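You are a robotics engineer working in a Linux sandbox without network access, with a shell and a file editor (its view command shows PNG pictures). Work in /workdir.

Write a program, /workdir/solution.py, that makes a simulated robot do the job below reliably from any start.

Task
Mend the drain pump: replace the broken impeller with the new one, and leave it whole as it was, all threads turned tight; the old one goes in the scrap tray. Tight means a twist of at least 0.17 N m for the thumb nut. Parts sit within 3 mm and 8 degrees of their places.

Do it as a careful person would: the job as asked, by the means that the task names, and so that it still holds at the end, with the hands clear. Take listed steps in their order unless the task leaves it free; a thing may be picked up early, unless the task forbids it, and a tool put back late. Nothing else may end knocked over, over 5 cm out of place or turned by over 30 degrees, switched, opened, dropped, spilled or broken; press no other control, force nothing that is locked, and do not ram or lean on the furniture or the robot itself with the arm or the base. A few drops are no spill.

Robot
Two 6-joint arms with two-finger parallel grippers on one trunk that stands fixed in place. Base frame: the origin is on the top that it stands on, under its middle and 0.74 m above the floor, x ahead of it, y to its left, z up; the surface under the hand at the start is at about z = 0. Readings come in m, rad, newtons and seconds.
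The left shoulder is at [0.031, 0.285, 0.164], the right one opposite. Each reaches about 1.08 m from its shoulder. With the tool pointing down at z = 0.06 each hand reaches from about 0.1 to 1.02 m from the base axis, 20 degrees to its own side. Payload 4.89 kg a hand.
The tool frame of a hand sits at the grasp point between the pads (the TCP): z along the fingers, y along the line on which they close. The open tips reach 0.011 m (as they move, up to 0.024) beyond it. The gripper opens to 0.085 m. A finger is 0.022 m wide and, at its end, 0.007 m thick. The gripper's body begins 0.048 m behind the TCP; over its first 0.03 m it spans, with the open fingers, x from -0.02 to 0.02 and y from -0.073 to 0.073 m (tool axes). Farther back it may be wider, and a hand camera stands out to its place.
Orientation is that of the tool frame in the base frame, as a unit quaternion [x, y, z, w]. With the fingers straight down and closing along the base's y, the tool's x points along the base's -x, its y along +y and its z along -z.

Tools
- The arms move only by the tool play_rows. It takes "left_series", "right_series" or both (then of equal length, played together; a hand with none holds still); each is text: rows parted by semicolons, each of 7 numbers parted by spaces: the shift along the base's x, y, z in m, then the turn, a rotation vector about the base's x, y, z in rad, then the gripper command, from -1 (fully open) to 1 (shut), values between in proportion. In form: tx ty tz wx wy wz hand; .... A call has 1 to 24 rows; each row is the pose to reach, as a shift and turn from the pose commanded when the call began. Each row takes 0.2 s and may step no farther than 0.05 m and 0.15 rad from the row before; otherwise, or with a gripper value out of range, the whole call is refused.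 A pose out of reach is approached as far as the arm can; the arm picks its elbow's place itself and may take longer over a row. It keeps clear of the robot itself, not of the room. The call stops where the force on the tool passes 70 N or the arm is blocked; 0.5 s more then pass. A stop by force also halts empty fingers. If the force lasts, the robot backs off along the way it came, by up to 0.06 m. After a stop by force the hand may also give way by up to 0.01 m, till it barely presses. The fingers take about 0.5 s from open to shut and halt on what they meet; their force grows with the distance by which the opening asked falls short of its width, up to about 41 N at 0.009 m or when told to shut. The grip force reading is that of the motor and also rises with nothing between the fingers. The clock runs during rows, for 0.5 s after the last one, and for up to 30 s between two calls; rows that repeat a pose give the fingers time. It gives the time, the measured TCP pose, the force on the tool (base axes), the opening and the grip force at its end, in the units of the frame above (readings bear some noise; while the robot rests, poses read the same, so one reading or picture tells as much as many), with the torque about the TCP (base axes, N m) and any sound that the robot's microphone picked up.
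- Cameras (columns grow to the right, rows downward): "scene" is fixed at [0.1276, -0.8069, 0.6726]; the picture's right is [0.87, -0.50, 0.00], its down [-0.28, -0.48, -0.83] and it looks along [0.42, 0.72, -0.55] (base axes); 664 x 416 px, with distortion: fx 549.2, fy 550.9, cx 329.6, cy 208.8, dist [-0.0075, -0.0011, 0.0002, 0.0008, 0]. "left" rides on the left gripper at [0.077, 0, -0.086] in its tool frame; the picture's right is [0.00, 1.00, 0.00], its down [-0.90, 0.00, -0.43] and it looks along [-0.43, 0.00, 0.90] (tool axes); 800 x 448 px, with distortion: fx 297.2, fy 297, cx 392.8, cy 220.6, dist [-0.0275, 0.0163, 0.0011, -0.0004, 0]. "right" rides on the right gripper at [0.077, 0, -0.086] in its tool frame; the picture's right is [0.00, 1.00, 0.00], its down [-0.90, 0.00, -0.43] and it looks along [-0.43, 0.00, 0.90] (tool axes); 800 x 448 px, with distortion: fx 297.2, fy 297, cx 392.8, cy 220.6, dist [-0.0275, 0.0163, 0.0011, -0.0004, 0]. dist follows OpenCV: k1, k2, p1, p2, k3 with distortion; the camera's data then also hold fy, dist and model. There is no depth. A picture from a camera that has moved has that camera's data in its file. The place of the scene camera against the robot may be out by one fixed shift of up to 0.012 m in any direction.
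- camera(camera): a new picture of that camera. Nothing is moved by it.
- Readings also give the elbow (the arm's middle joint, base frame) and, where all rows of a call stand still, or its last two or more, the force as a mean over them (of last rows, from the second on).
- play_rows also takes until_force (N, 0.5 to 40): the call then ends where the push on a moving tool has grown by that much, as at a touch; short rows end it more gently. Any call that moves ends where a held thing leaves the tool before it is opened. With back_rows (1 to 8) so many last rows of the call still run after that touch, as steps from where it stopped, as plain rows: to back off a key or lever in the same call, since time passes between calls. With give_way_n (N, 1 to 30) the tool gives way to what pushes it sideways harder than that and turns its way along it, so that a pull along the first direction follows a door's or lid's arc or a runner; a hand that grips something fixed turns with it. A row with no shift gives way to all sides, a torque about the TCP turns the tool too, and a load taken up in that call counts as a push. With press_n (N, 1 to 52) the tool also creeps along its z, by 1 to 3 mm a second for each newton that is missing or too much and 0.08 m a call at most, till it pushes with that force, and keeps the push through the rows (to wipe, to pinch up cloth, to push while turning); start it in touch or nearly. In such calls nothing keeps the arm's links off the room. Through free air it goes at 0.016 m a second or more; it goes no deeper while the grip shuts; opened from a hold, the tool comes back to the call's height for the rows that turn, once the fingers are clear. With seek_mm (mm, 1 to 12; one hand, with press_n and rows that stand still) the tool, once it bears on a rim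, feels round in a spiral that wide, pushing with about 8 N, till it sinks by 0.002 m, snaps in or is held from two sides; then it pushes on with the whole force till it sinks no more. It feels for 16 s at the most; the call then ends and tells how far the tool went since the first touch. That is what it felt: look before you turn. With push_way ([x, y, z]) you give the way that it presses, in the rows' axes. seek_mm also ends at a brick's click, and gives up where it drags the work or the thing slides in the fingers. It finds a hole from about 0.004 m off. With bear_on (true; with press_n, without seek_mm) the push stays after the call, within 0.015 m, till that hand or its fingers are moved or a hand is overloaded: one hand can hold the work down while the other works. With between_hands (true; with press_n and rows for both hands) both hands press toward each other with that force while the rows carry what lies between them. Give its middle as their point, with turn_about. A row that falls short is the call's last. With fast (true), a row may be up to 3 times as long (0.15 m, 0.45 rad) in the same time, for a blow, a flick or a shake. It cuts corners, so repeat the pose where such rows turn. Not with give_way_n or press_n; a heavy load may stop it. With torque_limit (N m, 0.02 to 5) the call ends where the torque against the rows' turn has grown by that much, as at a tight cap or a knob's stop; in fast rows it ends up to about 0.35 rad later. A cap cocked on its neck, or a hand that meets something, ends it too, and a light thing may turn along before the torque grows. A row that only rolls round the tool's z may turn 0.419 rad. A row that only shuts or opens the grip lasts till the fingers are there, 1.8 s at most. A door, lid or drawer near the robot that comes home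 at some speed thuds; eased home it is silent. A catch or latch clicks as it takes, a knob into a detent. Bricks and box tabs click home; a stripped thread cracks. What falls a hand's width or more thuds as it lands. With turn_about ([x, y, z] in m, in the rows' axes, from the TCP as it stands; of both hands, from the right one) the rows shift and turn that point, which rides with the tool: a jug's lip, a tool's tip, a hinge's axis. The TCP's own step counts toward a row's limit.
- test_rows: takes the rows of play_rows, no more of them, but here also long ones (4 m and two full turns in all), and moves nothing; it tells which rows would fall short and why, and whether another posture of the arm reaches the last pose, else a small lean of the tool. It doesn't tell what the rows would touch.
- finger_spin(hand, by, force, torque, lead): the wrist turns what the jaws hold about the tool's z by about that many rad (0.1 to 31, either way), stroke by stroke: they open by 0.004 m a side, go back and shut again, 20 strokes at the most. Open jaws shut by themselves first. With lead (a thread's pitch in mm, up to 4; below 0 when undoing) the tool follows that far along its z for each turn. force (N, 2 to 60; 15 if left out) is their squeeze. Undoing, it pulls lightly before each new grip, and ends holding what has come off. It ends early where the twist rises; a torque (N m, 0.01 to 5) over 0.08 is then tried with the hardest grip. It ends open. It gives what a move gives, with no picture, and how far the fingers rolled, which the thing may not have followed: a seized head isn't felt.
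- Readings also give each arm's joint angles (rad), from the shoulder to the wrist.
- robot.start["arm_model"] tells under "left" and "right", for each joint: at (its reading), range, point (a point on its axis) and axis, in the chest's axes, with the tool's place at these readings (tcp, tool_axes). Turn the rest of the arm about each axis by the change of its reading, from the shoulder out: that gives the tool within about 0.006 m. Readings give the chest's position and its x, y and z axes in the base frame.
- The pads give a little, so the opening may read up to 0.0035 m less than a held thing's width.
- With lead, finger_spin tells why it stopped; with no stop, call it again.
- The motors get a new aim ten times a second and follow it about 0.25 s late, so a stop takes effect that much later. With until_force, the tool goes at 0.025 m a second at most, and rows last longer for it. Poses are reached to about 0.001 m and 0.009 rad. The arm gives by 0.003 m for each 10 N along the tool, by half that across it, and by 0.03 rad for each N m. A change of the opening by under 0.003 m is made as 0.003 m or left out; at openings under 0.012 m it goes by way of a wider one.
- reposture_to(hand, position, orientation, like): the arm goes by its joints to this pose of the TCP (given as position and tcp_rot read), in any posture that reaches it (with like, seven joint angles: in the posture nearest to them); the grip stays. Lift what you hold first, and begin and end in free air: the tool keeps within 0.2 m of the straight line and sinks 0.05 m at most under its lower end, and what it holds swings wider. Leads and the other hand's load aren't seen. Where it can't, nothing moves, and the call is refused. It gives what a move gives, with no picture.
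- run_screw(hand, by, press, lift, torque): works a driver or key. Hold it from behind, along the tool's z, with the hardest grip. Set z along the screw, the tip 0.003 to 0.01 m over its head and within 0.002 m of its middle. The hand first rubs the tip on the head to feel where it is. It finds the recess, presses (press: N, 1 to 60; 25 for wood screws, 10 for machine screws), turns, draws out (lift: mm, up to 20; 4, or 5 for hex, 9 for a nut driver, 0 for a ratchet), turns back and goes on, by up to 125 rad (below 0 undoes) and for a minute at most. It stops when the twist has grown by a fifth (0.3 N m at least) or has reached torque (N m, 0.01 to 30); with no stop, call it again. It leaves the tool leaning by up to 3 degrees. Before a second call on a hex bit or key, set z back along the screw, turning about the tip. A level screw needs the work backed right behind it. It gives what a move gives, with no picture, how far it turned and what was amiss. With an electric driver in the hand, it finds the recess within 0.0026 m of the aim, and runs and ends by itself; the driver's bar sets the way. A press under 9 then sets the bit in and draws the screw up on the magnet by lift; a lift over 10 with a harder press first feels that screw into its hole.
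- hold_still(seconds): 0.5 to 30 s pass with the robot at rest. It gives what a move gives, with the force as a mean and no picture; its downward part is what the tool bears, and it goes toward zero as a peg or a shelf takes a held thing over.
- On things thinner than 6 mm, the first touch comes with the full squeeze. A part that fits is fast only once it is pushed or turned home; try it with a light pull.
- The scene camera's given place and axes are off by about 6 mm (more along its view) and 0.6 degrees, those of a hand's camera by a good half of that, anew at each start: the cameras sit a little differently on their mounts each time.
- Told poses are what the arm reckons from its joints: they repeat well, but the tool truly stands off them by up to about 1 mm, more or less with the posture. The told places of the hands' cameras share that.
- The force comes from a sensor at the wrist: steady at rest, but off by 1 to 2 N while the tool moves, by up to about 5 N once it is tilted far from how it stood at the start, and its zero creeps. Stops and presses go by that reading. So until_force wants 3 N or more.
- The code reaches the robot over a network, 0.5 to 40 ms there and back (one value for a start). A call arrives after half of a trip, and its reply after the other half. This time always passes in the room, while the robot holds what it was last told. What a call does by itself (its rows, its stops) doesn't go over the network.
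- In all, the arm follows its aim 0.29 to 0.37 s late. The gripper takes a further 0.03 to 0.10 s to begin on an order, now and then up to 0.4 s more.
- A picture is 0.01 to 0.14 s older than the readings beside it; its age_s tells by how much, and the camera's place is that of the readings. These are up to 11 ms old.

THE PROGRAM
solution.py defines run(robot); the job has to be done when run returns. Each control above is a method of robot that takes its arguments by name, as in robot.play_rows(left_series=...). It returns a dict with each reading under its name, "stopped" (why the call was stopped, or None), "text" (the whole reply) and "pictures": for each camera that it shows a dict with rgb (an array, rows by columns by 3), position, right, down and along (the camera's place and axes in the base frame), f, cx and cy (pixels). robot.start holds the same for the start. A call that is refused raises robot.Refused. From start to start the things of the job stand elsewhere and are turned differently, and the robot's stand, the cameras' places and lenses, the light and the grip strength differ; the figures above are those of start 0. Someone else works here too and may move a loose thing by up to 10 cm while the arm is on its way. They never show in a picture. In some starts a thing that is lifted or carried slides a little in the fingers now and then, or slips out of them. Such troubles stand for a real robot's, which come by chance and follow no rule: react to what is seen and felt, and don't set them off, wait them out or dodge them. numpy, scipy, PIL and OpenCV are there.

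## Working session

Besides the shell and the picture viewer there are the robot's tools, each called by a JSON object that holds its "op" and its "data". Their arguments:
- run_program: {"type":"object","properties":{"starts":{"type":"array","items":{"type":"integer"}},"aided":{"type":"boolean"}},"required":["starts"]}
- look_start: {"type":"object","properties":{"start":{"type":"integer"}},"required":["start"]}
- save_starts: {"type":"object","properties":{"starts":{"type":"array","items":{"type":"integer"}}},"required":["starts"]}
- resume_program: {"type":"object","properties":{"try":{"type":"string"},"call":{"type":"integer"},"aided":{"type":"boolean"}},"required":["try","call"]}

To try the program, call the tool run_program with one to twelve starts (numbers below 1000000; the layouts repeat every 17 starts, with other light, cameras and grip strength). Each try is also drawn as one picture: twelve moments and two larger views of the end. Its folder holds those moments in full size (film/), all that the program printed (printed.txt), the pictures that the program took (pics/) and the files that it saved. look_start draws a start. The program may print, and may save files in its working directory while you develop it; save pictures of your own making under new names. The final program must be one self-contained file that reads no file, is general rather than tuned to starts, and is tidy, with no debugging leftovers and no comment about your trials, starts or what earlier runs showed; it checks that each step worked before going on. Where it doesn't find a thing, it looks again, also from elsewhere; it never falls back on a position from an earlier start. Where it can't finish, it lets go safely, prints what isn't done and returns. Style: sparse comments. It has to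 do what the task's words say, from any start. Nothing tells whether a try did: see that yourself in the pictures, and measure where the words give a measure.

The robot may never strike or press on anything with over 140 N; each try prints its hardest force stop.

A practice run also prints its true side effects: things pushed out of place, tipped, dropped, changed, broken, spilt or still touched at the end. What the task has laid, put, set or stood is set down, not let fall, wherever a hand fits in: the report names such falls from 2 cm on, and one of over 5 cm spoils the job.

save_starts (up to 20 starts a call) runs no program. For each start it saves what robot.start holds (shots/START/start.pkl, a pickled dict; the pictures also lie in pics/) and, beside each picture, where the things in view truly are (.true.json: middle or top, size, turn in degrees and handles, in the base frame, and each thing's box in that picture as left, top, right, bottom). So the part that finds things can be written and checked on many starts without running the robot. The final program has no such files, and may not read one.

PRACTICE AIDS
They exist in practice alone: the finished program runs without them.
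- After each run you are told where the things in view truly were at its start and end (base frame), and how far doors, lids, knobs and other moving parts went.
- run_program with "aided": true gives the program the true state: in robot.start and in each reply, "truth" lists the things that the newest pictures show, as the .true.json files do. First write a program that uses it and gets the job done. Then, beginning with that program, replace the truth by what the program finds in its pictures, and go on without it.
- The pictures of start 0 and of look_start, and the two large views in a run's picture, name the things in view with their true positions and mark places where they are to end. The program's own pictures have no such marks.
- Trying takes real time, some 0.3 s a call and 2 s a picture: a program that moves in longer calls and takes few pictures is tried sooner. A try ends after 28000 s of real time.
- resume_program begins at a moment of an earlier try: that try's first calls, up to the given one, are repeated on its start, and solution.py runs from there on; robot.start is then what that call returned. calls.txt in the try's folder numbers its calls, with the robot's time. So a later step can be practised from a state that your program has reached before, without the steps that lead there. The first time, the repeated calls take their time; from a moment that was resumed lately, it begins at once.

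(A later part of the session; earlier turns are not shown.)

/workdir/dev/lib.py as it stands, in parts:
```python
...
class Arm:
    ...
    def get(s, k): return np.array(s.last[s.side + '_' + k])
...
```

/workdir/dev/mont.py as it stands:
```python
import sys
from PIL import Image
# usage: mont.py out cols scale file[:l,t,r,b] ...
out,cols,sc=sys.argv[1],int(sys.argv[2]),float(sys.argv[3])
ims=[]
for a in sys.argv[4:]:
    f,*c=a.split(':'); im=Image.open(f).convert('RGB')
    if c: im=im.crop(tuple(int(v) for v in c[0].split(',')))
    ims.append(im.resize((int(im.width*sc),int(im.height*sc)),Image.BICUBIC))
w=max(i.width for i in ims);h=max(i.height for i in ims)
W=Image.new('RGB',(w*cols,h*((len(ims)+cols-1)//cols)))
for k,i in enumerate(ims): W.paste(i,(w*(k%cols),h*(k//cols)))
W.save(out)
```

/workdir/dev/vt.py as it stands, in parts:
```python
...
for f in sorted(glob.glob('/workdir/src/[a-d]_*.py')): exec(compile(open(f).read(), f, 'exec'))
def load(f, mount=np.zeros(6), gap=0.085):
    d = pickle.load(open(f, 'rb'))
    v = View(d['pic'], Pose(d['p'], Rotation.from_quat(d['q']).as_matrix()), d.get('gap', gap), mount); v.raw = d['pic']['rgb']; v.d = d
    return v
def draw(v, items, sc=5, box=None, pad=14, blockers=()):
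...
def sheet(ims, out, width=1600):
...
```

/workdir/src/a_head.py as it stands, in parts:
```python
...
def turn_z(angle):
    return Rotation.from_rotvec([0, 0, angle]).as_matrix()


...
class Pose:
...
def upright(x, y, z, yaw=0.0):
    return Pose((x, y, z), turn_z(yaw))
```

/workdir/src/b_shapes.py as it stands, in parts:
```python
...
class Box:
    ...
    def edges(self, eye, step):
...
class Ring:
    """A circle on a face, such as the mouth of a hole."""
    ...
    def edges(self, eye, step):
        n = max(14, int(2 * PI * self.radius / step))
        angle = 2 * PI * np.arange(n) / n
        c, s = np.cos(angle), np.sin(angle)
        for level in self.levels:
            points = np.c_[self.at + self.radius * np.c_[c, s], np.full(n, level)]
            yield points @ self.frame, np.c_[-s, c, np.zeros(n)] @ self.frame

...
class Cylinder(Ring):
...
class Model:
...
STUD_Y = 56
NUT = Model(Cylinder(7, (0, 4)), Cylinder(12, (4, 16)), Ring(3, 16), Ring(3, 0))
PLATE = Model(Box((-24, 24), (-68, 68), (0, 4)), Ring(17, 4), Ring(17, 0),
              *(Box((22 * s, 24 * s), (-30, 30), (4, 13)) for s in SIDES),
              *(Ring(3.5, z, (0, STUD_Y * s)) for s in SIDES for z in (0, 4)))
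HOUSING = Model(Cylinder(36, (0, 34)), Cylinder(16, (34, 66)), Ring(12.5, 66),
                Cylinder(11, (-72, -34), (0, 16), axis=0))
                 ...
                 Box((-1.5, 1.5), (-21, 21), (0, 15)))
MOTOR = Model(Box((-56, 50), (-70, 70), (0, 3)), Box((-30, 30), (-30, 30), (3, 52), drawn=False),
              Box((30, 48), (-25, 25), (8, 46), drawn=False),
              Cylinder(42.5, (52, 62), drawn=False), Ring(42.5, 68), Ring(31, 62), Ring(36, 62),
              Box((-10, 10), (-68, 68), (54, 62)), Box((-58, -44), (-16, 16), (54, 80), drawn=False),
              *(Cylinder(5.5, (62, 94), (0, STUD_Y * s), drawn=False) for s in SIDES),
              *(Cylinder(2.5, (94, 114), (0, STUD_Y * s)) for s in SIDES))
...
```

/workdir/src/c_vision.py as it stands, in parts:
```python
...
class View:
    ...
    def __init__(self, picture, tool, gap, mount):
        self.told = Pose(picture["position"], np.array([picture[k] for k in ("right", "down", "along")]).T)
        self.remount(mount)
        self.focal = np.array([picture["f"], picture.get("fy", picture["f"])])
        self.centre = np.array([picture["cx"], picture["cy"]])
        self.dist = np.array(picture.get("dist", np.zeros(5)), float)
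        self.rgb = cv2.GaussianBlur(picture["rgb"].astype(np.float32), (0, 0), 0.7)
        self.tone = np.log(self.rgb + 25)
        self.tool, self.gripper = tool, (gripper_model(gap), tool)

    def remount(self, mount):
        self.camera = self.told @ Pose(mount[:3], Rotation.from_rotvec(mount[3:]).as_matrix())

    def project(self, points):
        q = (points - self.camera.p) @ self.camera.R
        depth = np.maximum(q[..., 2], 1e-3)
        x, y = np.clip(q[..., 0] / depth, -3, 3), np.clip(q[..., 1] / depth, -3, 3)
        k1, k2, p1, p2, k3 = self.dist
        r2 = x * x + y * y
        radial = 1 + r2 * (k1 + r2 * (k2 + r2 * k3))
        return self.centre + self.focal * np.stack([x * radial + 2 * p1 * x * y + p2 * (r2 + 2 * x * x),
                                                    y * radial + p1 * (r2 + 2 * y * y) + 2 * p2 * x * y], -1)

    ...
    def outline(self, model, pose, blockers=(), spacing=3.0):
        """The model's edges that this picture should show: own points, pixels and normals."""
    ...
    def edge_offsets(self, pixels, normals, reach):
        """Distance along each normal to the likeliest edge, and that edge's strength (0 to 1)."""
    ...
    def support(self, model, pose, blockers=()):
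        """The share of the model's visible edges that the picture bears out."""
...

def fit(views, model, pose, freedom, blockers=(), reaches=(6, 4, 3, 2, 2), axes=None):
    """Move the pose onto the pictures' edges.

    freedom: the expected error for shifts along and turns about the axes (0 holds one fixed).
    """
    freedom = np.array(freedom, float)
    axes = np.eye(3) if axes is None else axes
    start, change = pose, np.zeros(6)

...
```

View /tmp/a.png

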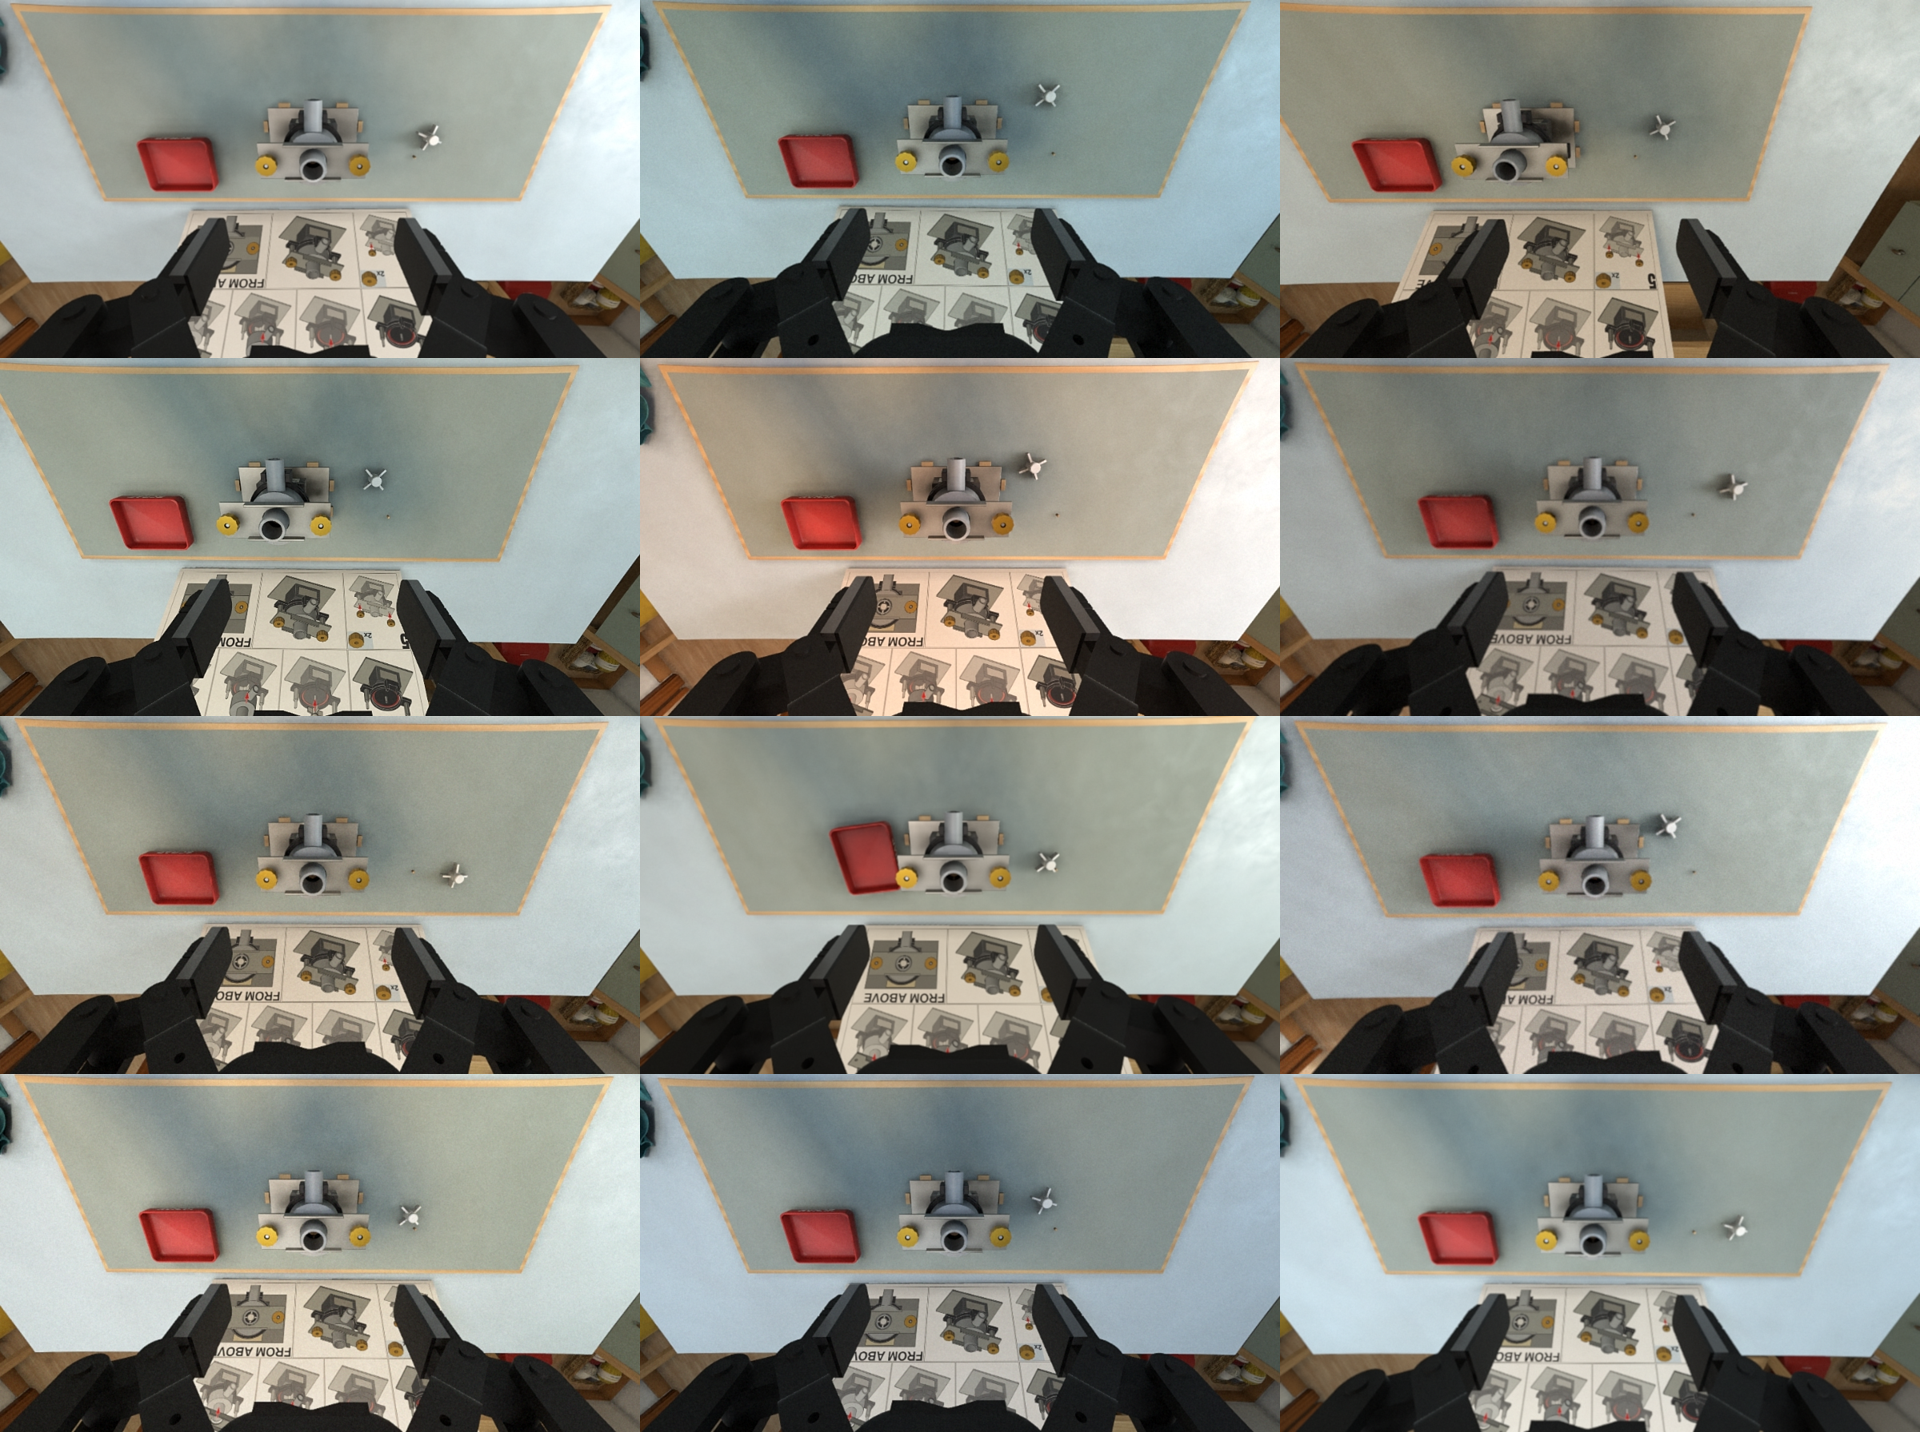

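```bash
cd /workdir; python - <<'E'
s=open('src/c_vision.py').read()
i=s.index('def fit(')
s=s[:i]+'''def adjust(views, arrange, count, blockers=(), reaches=(6, 4, 3, 2, 2)):
    """Find the numbers that lay the bodies' edges onto the pictures' edges.

    arrange(numbers) gives each view's camera and the bodies; a number of 1 is a likely error.
    """
    numbers = np.zeros(count)
    for reach in reaches:
        cameras, bodies = arrange(numbers)
        nudged = [arrange(numbers + 0.01 * e) for e in np.eye(count)]
        rows, wanted, weights = [], [], []
        for i, view in enumerate(views):
            view.camera = cameras[i]
            for k, body in enumerate(bodies):
                points, pixels, normals = view.outline(*body, [*bodies[:k], *bodies[k + 1:], *blockers])
                if len(points) < 8:
                    continue
                offsets, strength = view.edge_offsets(pixels, normals, reach)
                shifts = [view.project(b[k][1](points), c[i]) - pixels for c, b in nudged]
                rows.append((np.array(shifts) * normals).sum(axis=2).T / 0.01)
                wanted.append(offsets)
                weights.append(strength)
        if not rows:
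            break
        rows, wanted, weights = np.concatenate(rows), np.concatenate(wanted), np.concatenate(weights)
        step = np.zeros(count)
        for _ in range(5):
            w = weights / (1 + ((wanted - rows @ step) / (0.3 * reach)) ** 2) ** 2
            step = np.linalg.solve(rows.T @ (w[:, None] * rows) + np.eye(count), rows.T @ (w * wanted) - numbers)
        numbers = numbers + step
    return numbers


def fit(views, model, pose, freedom, blockers=(), reaches=(6, 4, 3, 2, 2), axes=np.eye(3)):
    """freedom: the likely error for shifts along and turns about the axes (0 holds one fixed)."""
    def moved(numbers):
        change = numbers * freedom
        return Pose(pose.p + axes @ change[:3], Rotation.from_rotvec(axes @ change[3:]).as_matrix() @ pose.R)

    cameras = [view.camera for view in views]
    return moved(adjust(views, lambda numbers: (cameras, [(model, moved(numbers))]), 6, blockers, reaches))
'''
s=s.replace('''        self.remount(mount)
''','''        self.camera = self.told @ mount
''').replace('''    def remount(self, mount):
        self.camera = self.told @ Pose(mount[:3], Rotation.from_rotvec(mount[3:]).as_matrix())

''','').replace('''    def project(self, points):
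        q = (points - self.camera.p) @ self.camera.R''','''    def project(self, points, camera=None):
        camera = camera or self.camera
        q = (points - camera.p) @ camera.R''')
open('src/c_vision.py','w').write(s)
s=open('src/b_shapes.py').read()
s=s.replace("NUT = Model(Cylinder(7, (0, 4)), Cylinder(12, (4, 16)), Ring(3, 16), Ring(3, 0))","NUT = Model(Cylinder(7, (0, 6)), Cylinder(12.2, (6, 16)), Ring(3.1, 16), Ring(3.1, 0))")
s=s.replace("(-30, 30), (4, 13))","(-35, 35), (4, 13))").replace("Ring(12.5, 66)","Ring(12, 66)").replace("Box((-56, 50), (-70, 70), (0, 3))","Box((-50, 50), (-70, 70), (0, 3))")
open('src/b_shapes.py','w').write(s)
E
sed -i 's/mount=np.zeros(6)/mount=Pose()/' dev/vt.py
cat >> dev/vt.py <<'E'
def six(c): return Pose(c[:3], Rotation.from_rotvec(c[3:]).as_matrix())
def assembly(x, y): return [(MOTOR, upright(x, y, .009)), (HOUSING, upright(x, y, .071)), (PLATE, upright(x, y, .105)), (NUT, upright(x, y - .056, .109)), (NUT, upright(x, y + .056, .109))]
PY = {11: -0.17, 13: -0.12}
def calib(vs, bodies, zfree=0.002, reaches=(10, 7, 5, 3, 2, 2, 1.5)):
    def arrange(n):
        mount = six(n[:6] * [.004, .004, .004, .007, .007, .007]); dz = n[6] * zfree
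        out = []
        for k, (m, p) in enumerate(bodies):
            d = n[7:10] * [.005, .005, .02]; e = n[10 + 3 * k:13 + 3 * k] * [.0005, .0005, .005]
            g = Pose(bodies[0][1].p + [d[0], d[1], dz], turn_z(d[2])) @ Pose(-bodies[0][1].p) @ p
            out.append((m, Pose(g.p + [e[0], e[1], 0], turn_z(e[2]) @ g.R)))
        arrange.mount = mount
        return [v.told @ mount for v in vs], out
    n = adjust(vs, arrange, 10 + 3 * len(bodies), (), reaches)
    cams, out = arrange(n)
    for v, c in zip(vs, cams): v.camera = c
    return arrange.mount, out
E
cat > dev/t2.py <<'E'
exec(open('/workdir/dev/vt.py').read())
import time
M = {}
for s in (0, 1, 3, 4, 5, 6, 7, 8, 11, 13, 14, 16):
    vs = [load(f'/workdir/runs/015_start{s}/{n}.pkl') for n in ('over', 'c0', 'c90', 'c180', 'cm90', 'cup', 'cob')]
    t = time.time(); y = PY.get(s, -.07)
    mount, B = calib(vs, assembly(.394, y)); M[s] = mount.p, mount.R, [(b[1].p, b[1].R) for b in B]
    print(s, (mount.p * 1e3).round(1), np.degrees(Rotation.from_matrix(mount.R).as_rotvec()).round(2), [tuple(float(x) for x in ((b[1].p - a[1].p) * 1e3).round(1)) for a, b in zip(assembly(.394, y), B)], [round(np.mean([v.support(*b, [c for c in B if c is not b]) for v in vs]).item(), 2) for b in B], round(time.time() - t, 1))
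    if s == int(sys.argv[1]): sheet([draw(vs[1], B, 3), draw(vs[2], B, 3), draw(vs[3], B, 3), draw(vs[6], B, 3)], '/tmp/a.png', 1900)
pickle.dump(M, open('/workdir/dev/mounts.pkl', 'wb'))
E
python dev/t2.py 3
```

```text
0 [ 0.8  0.4 -0.2] [0.2  0.28 0.06] [(-0.5, 0.5, -0.1), (-0.3, 0.5, -0.1), (-0.7, 0.4, -0.1), (-0.3, 0.4, -0.1), (-0.2, 0.5, -0.1)] [0.75, 0.56, 0.61, 0.74, 0.78] 1.1
1 [ 2.   3.4 -3.4] [-0.25  0.05  0.11] [(-0.8, 0.3, -0.9), (-0.6, 0.4, -0.9), (-0.3, 0.1, -0.9), (-0.7, 0.0, -0.9), (-0.5, 0.6, -0.9)] [0.78, 0.59, 0.63, 0.75, 0.8] 1.1
3 [ 1.   2.9 -4.6] [ 0.11  0.15 -0.18] [(0.1, -0.8, 0.5), (0.2, -0.9, 0.5), (-0.2, -0.9, 0.5), (0.1, -1.0, 0.5), (0.3, -0.8, 0.5)] [0.77, 0.62, 0.63, 0.75, 0.8] 1.1
4 [ 1.3  3.7 -0.5] [-0.18 -0.1   0.03] [(0.1, -0.4, -0.3), (0.1, -0.6, -0.3), (0.1, -0.7, -0.3), (0.4, -0.8, -0.3), (0.1, -0.3, -0.3)] [0.77, 0.54, 0.62, 0.69, 0.79] 1.1
5 [-3.5  0.6 -3.5] [0.14 0.58 0.12] [(0.2, -0.2, -0.6), (0.2, 0.0, -0.6), (0.2, -0.1, -0.6), (0.5, -0.5, -0.6), (0.2, -0.0, -0.6)] [0.67, 0.52, 0.57, 0.72, 0.77] 1.1
6 [ 0.9  3.1 -2.1] [-0.09  0.   -0.2 ] [(0.2, 0.6, -0.4), (0.2, 0.6, -0.4), (0.2, 0.5, -0.4), (0.2, 0.4, -0.4), (0.3, 0.8, -0.4)] [0.8, 0.62, 0.65, 0.75, 0.78] 1.0
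7 [ 1.7  2.9 -2.2] [ 0.05 -0.    0.13] [(0.1, 2.1, -0.8), (0.1, 1.5, -0.8), (0.1, 1.7, -0.8), (-0.1, 1.4, -0.8), (0.2, 1.8, -0.8)] [0.77, 0.61, 0.64, 0.76, 0.78] 1.0
8 [ 1.4 -1.9 -1.7] [-0.03  0.03 -0.24] [(-0.0, 0.1, -1.3), (0.2, -0.1, -1.3), (0.1, -0.3, -1.3), (0.2, -0.3, -1.3), (0.3, 0.2, -1.3)] [0.74, 0.5, 0.56, 0.7, 0.76] 1.1
11 [ 0.5 -0.1  1.6] [0.17 0.27 0.11] [(-0.2, 1.3, -0.3), (-0.0, 1.0, -0.3), (-0.3, 1.3, -0.3), (-0.0, 0.9, -0.3), (0.0, 1.2, -0.3)] [0.79, 0.57, 0.64, 0.72, 0.8] 1.0
13 [ 0.3 -2.2  0.2] [-0.08 -0.06 -0.46] [(-0.1, 0.4, -0.3), (0.1, 0.2, -0.3), (-0.1, 0.1, -0.3), (0.1, -0.1, -0.3), (0.1, 0.4, -0.3)] [0.82, 0.63, 0.67, 0.76, 0.77] 1.1
14 [-1.7 -0.1 -1.5] [ 0.07 -0.12  0.01] [(-0.0, 0.1, 1.0), (-0.1, -0.1, 1.0), (-0.3, -0.0, 1.0), (-0.1, -0.2, 1.0), (-0.1, -0.1, 1.0)] [0.74, 0.64, 0.65, 0.76, 0.79] 1.0
16 [ 2.1  1.8 -0.5] [0.23 0.04 0.09] [(0.6, -0.8, -1.5), (0.8, -0.8, -1.5), (1.1, -1.1, -1.5), (0.3, -1.1, -1.5), (1.2, -0.9, -1.5)] [0.69, 0.51, 0.55, 0.71, 0.75] 1.0
```

View /tmp/a.png

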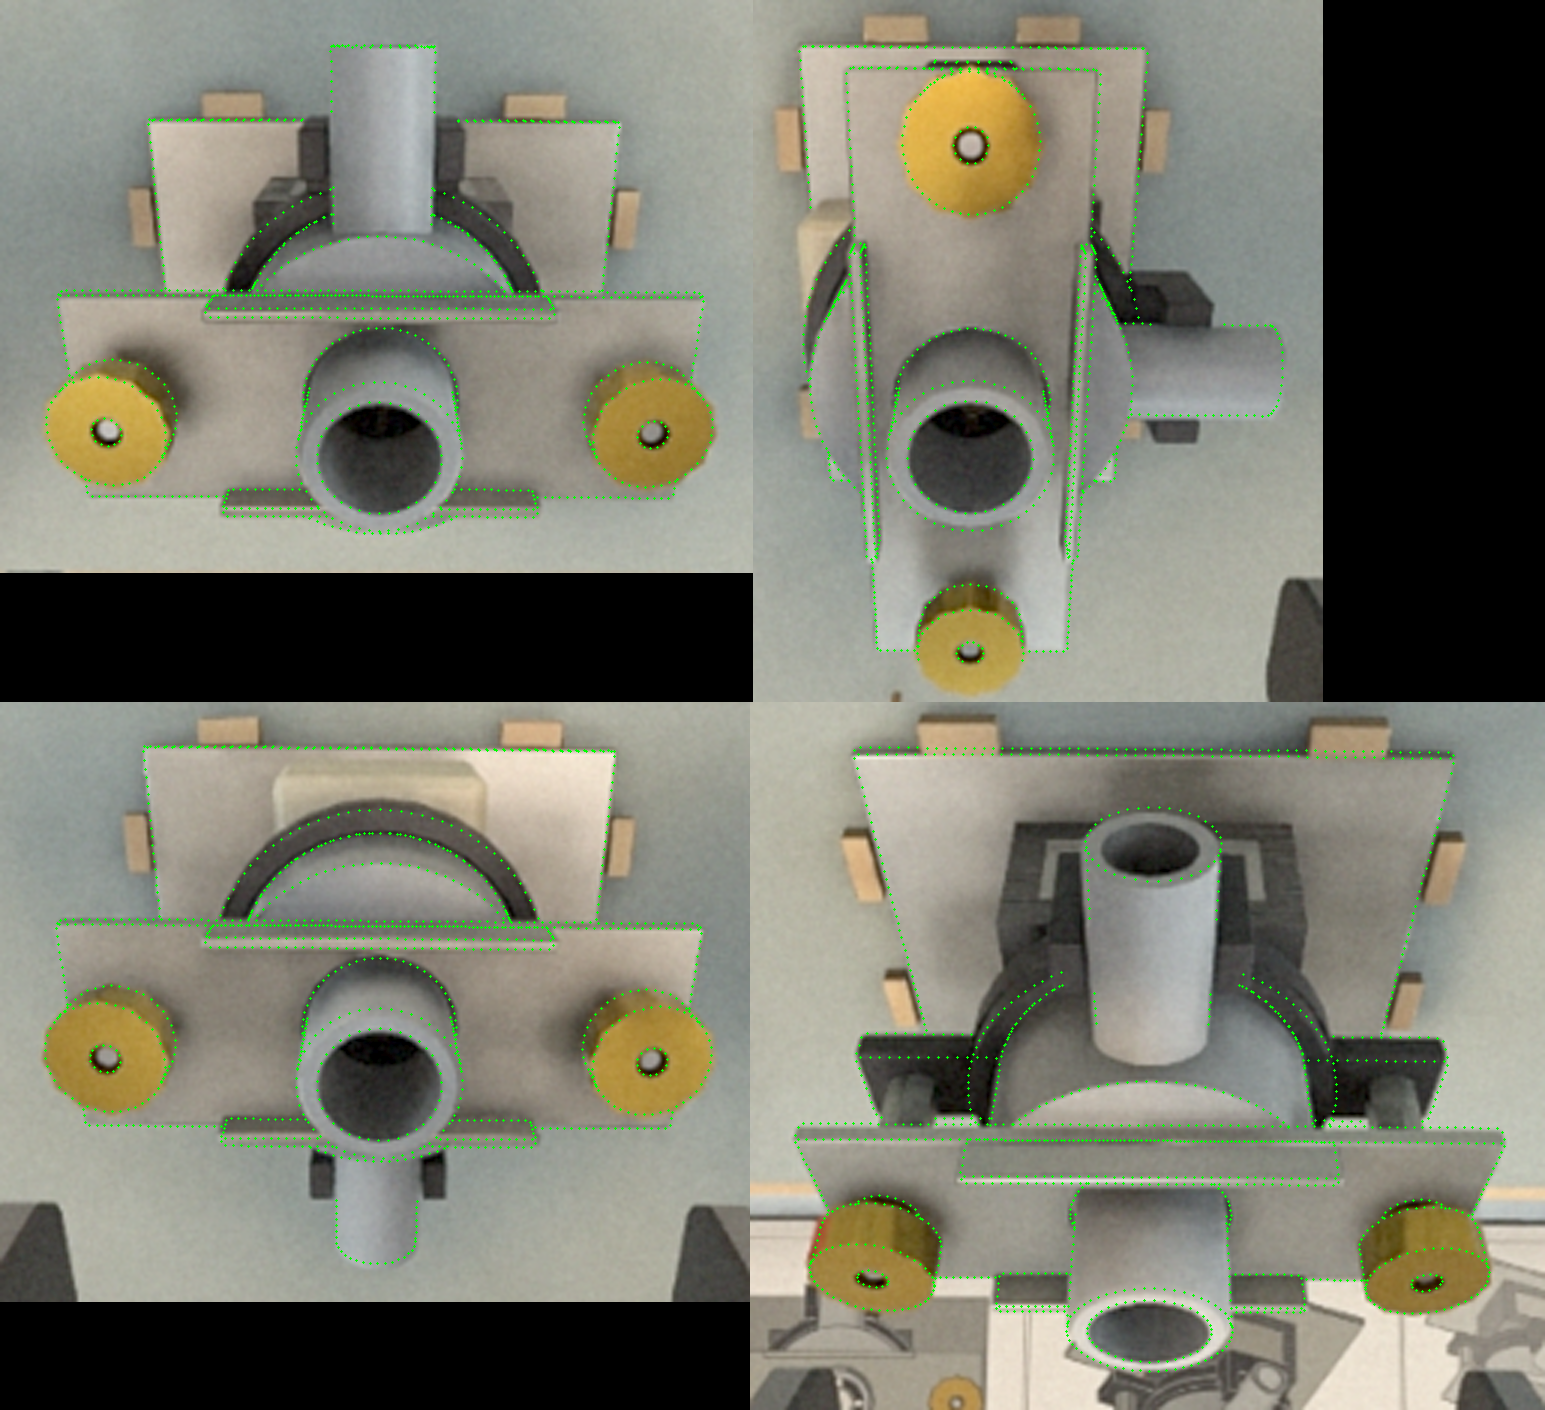

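```bash
cd /workdir; cat > dev/t3.py <<'E'
exec(open('/workdir/dev/vt.py').read())
M = pickle.load(open('/workdir/dev/mounts.pkl', 'rb'))
data = []
for s in (0, 1, 3, 6, 11, 13):
    m = Pose(*M[s][:2]); B = [(a[0], Pose(*p)) for a, p in zip(assembly(0, 0), M[s][2])]
    data.append(([load(f'/workdir/runs/015_start{s}/{n}.pkl', m) for n in ('c0', 'c90', 'c180', 'cm90', 'cup', 'cob')], B))
def score(model, k):
    tot = n = 0
    for vs, B in data:
        for v in vs:
            _, px, nr = v.outline(model, B[k][1], B)
            if len(px) < 3: continue
            o, st = v.edge_offsets(px, nr, 2.0); tot += (st * np.exp(-(o / 0.7) ** 2)).sum(); n += len(px)
    return tot / max(n, 1)
def opt(name, f, x0, k):
    x = np.array(x0, float); best = b0 = score(Model(*f(*x)), k)
    for d in (1, 1, .5, .5, .25, .25):
        for i in range(len(x)):
            for sg in (-1, 1):
                y = x.copy(); y[i] += sg * d; sc = score(Model(*f(*y)), k)
                if sc > best: best, x = sc, y; break
    print(name, x0, '->', x, round(b0, 2), round(best, 2), flush=True)
import copy
def without(k, i):
    for vs, B in data: B[k] = (Model(*[s for j, s in enumerate(assembly(0, 0)[k][0].solids) if j not in i]), B[k][1])
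without(3, [1]); opt('nut head', lambda r, a, b: [Cylinder(r, (a, b))], [12.2, 6, 16], 3); without(3, [])
opt('nut hole', lambda r, b: [Ring(r, b)], [3.1, 16], 3)
without(1, [1]); opt('inlet', lambda r, b: [Cylinder(r, (34, b))], [16, 66], 1); without(1, [])
opt('bore', lambda r, b: [Ring(r, b)], [12, 66], 1)
without(1, [0]); opt('body', lambda r, b: [Cylinder(r, (0, b))], [36, 34], 1)
without(1, [3]); opt('outlet', lambda r, e, z: [Cylinder(r, (e, -34), (0, z), axis=0)], [11, -72, 16], 1); without(1, [])
without(2, [0]); opt('plate', lambda x, y, a, b: [Box((-x, x), (-y, y), (a, b))], [24, 68, 0, 4], 2)
without(2, [3, 4]); opt('flange', lambda a, b, y, z: [Box((a * s, b * s), (-y, y), (4, z)) for s in SIDES], [22, 24, 35, 13], 2); without(2, [])
opt('plate hole', lambda r: [Ring(r, 4)], [17], 2)
without(0, [0]); opt('base', lambda x, y, z: [Box((-x, x), (-y, y), (0, z))], [50, 70, 3], 0)
without(0, [7]); opt('ears', lambda x, y, a, b: [Box((-x, x), (-y, y), (a, b))], [10, 68, 54, 62], 0)
E
time python dev/t3.py; python dev/mont.py /tmp/a.png 2 2.2 runs/005_start0/s_open.png:220,30,580,330 runs/005_start0/s_open2.png:220,30,580,330 runs/008_start0/s_shaft.png:220,30,580,330 runs/008_start0/s_shaft2.png:220,30,580,330 runs/008_start0/s_shaft3.png:220,30,580,330 runs/010_start0/s_seated.png:220,30,580,330
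```

```text
nut head [12.2, 6, 16] -> [12.45  6.25 16.  ] 0.55 0.62
nut hole [3.1, 16] -> [ 3.1  16.25] 0.72 0.73
inlet [16, 66] -> [16.   64.75] 0.41 0.46
bore [12, 66] -> [11.5  66.75] 0.5 0.76
body [36, 34] -> [36.25 34.25] 0.56 0.59
outlet [11, -72, 16] -> [ 11.25 -72.25  18.5 ] 0.24 0.49
plate [24, 68, 0, 4] -> [23.75 68.    0.25  4.  ] 0.48 0.51
flange [22, 24, 35, 13] -> [21.5  23.75 35.75 12.75] 0.45 0.51
plate hole [17] -> [17.25] 0.54 0.65
base [50, 70, 3] -> [49.75 70.    3.  ] 0.73 0.75
ears [10, 68, 54, 62] -> [ 9.75 68.   54.5  60.5 ] 0.33 0.66
real	0m19.511s
user	0m19.456s
sys	0m0.232s
```

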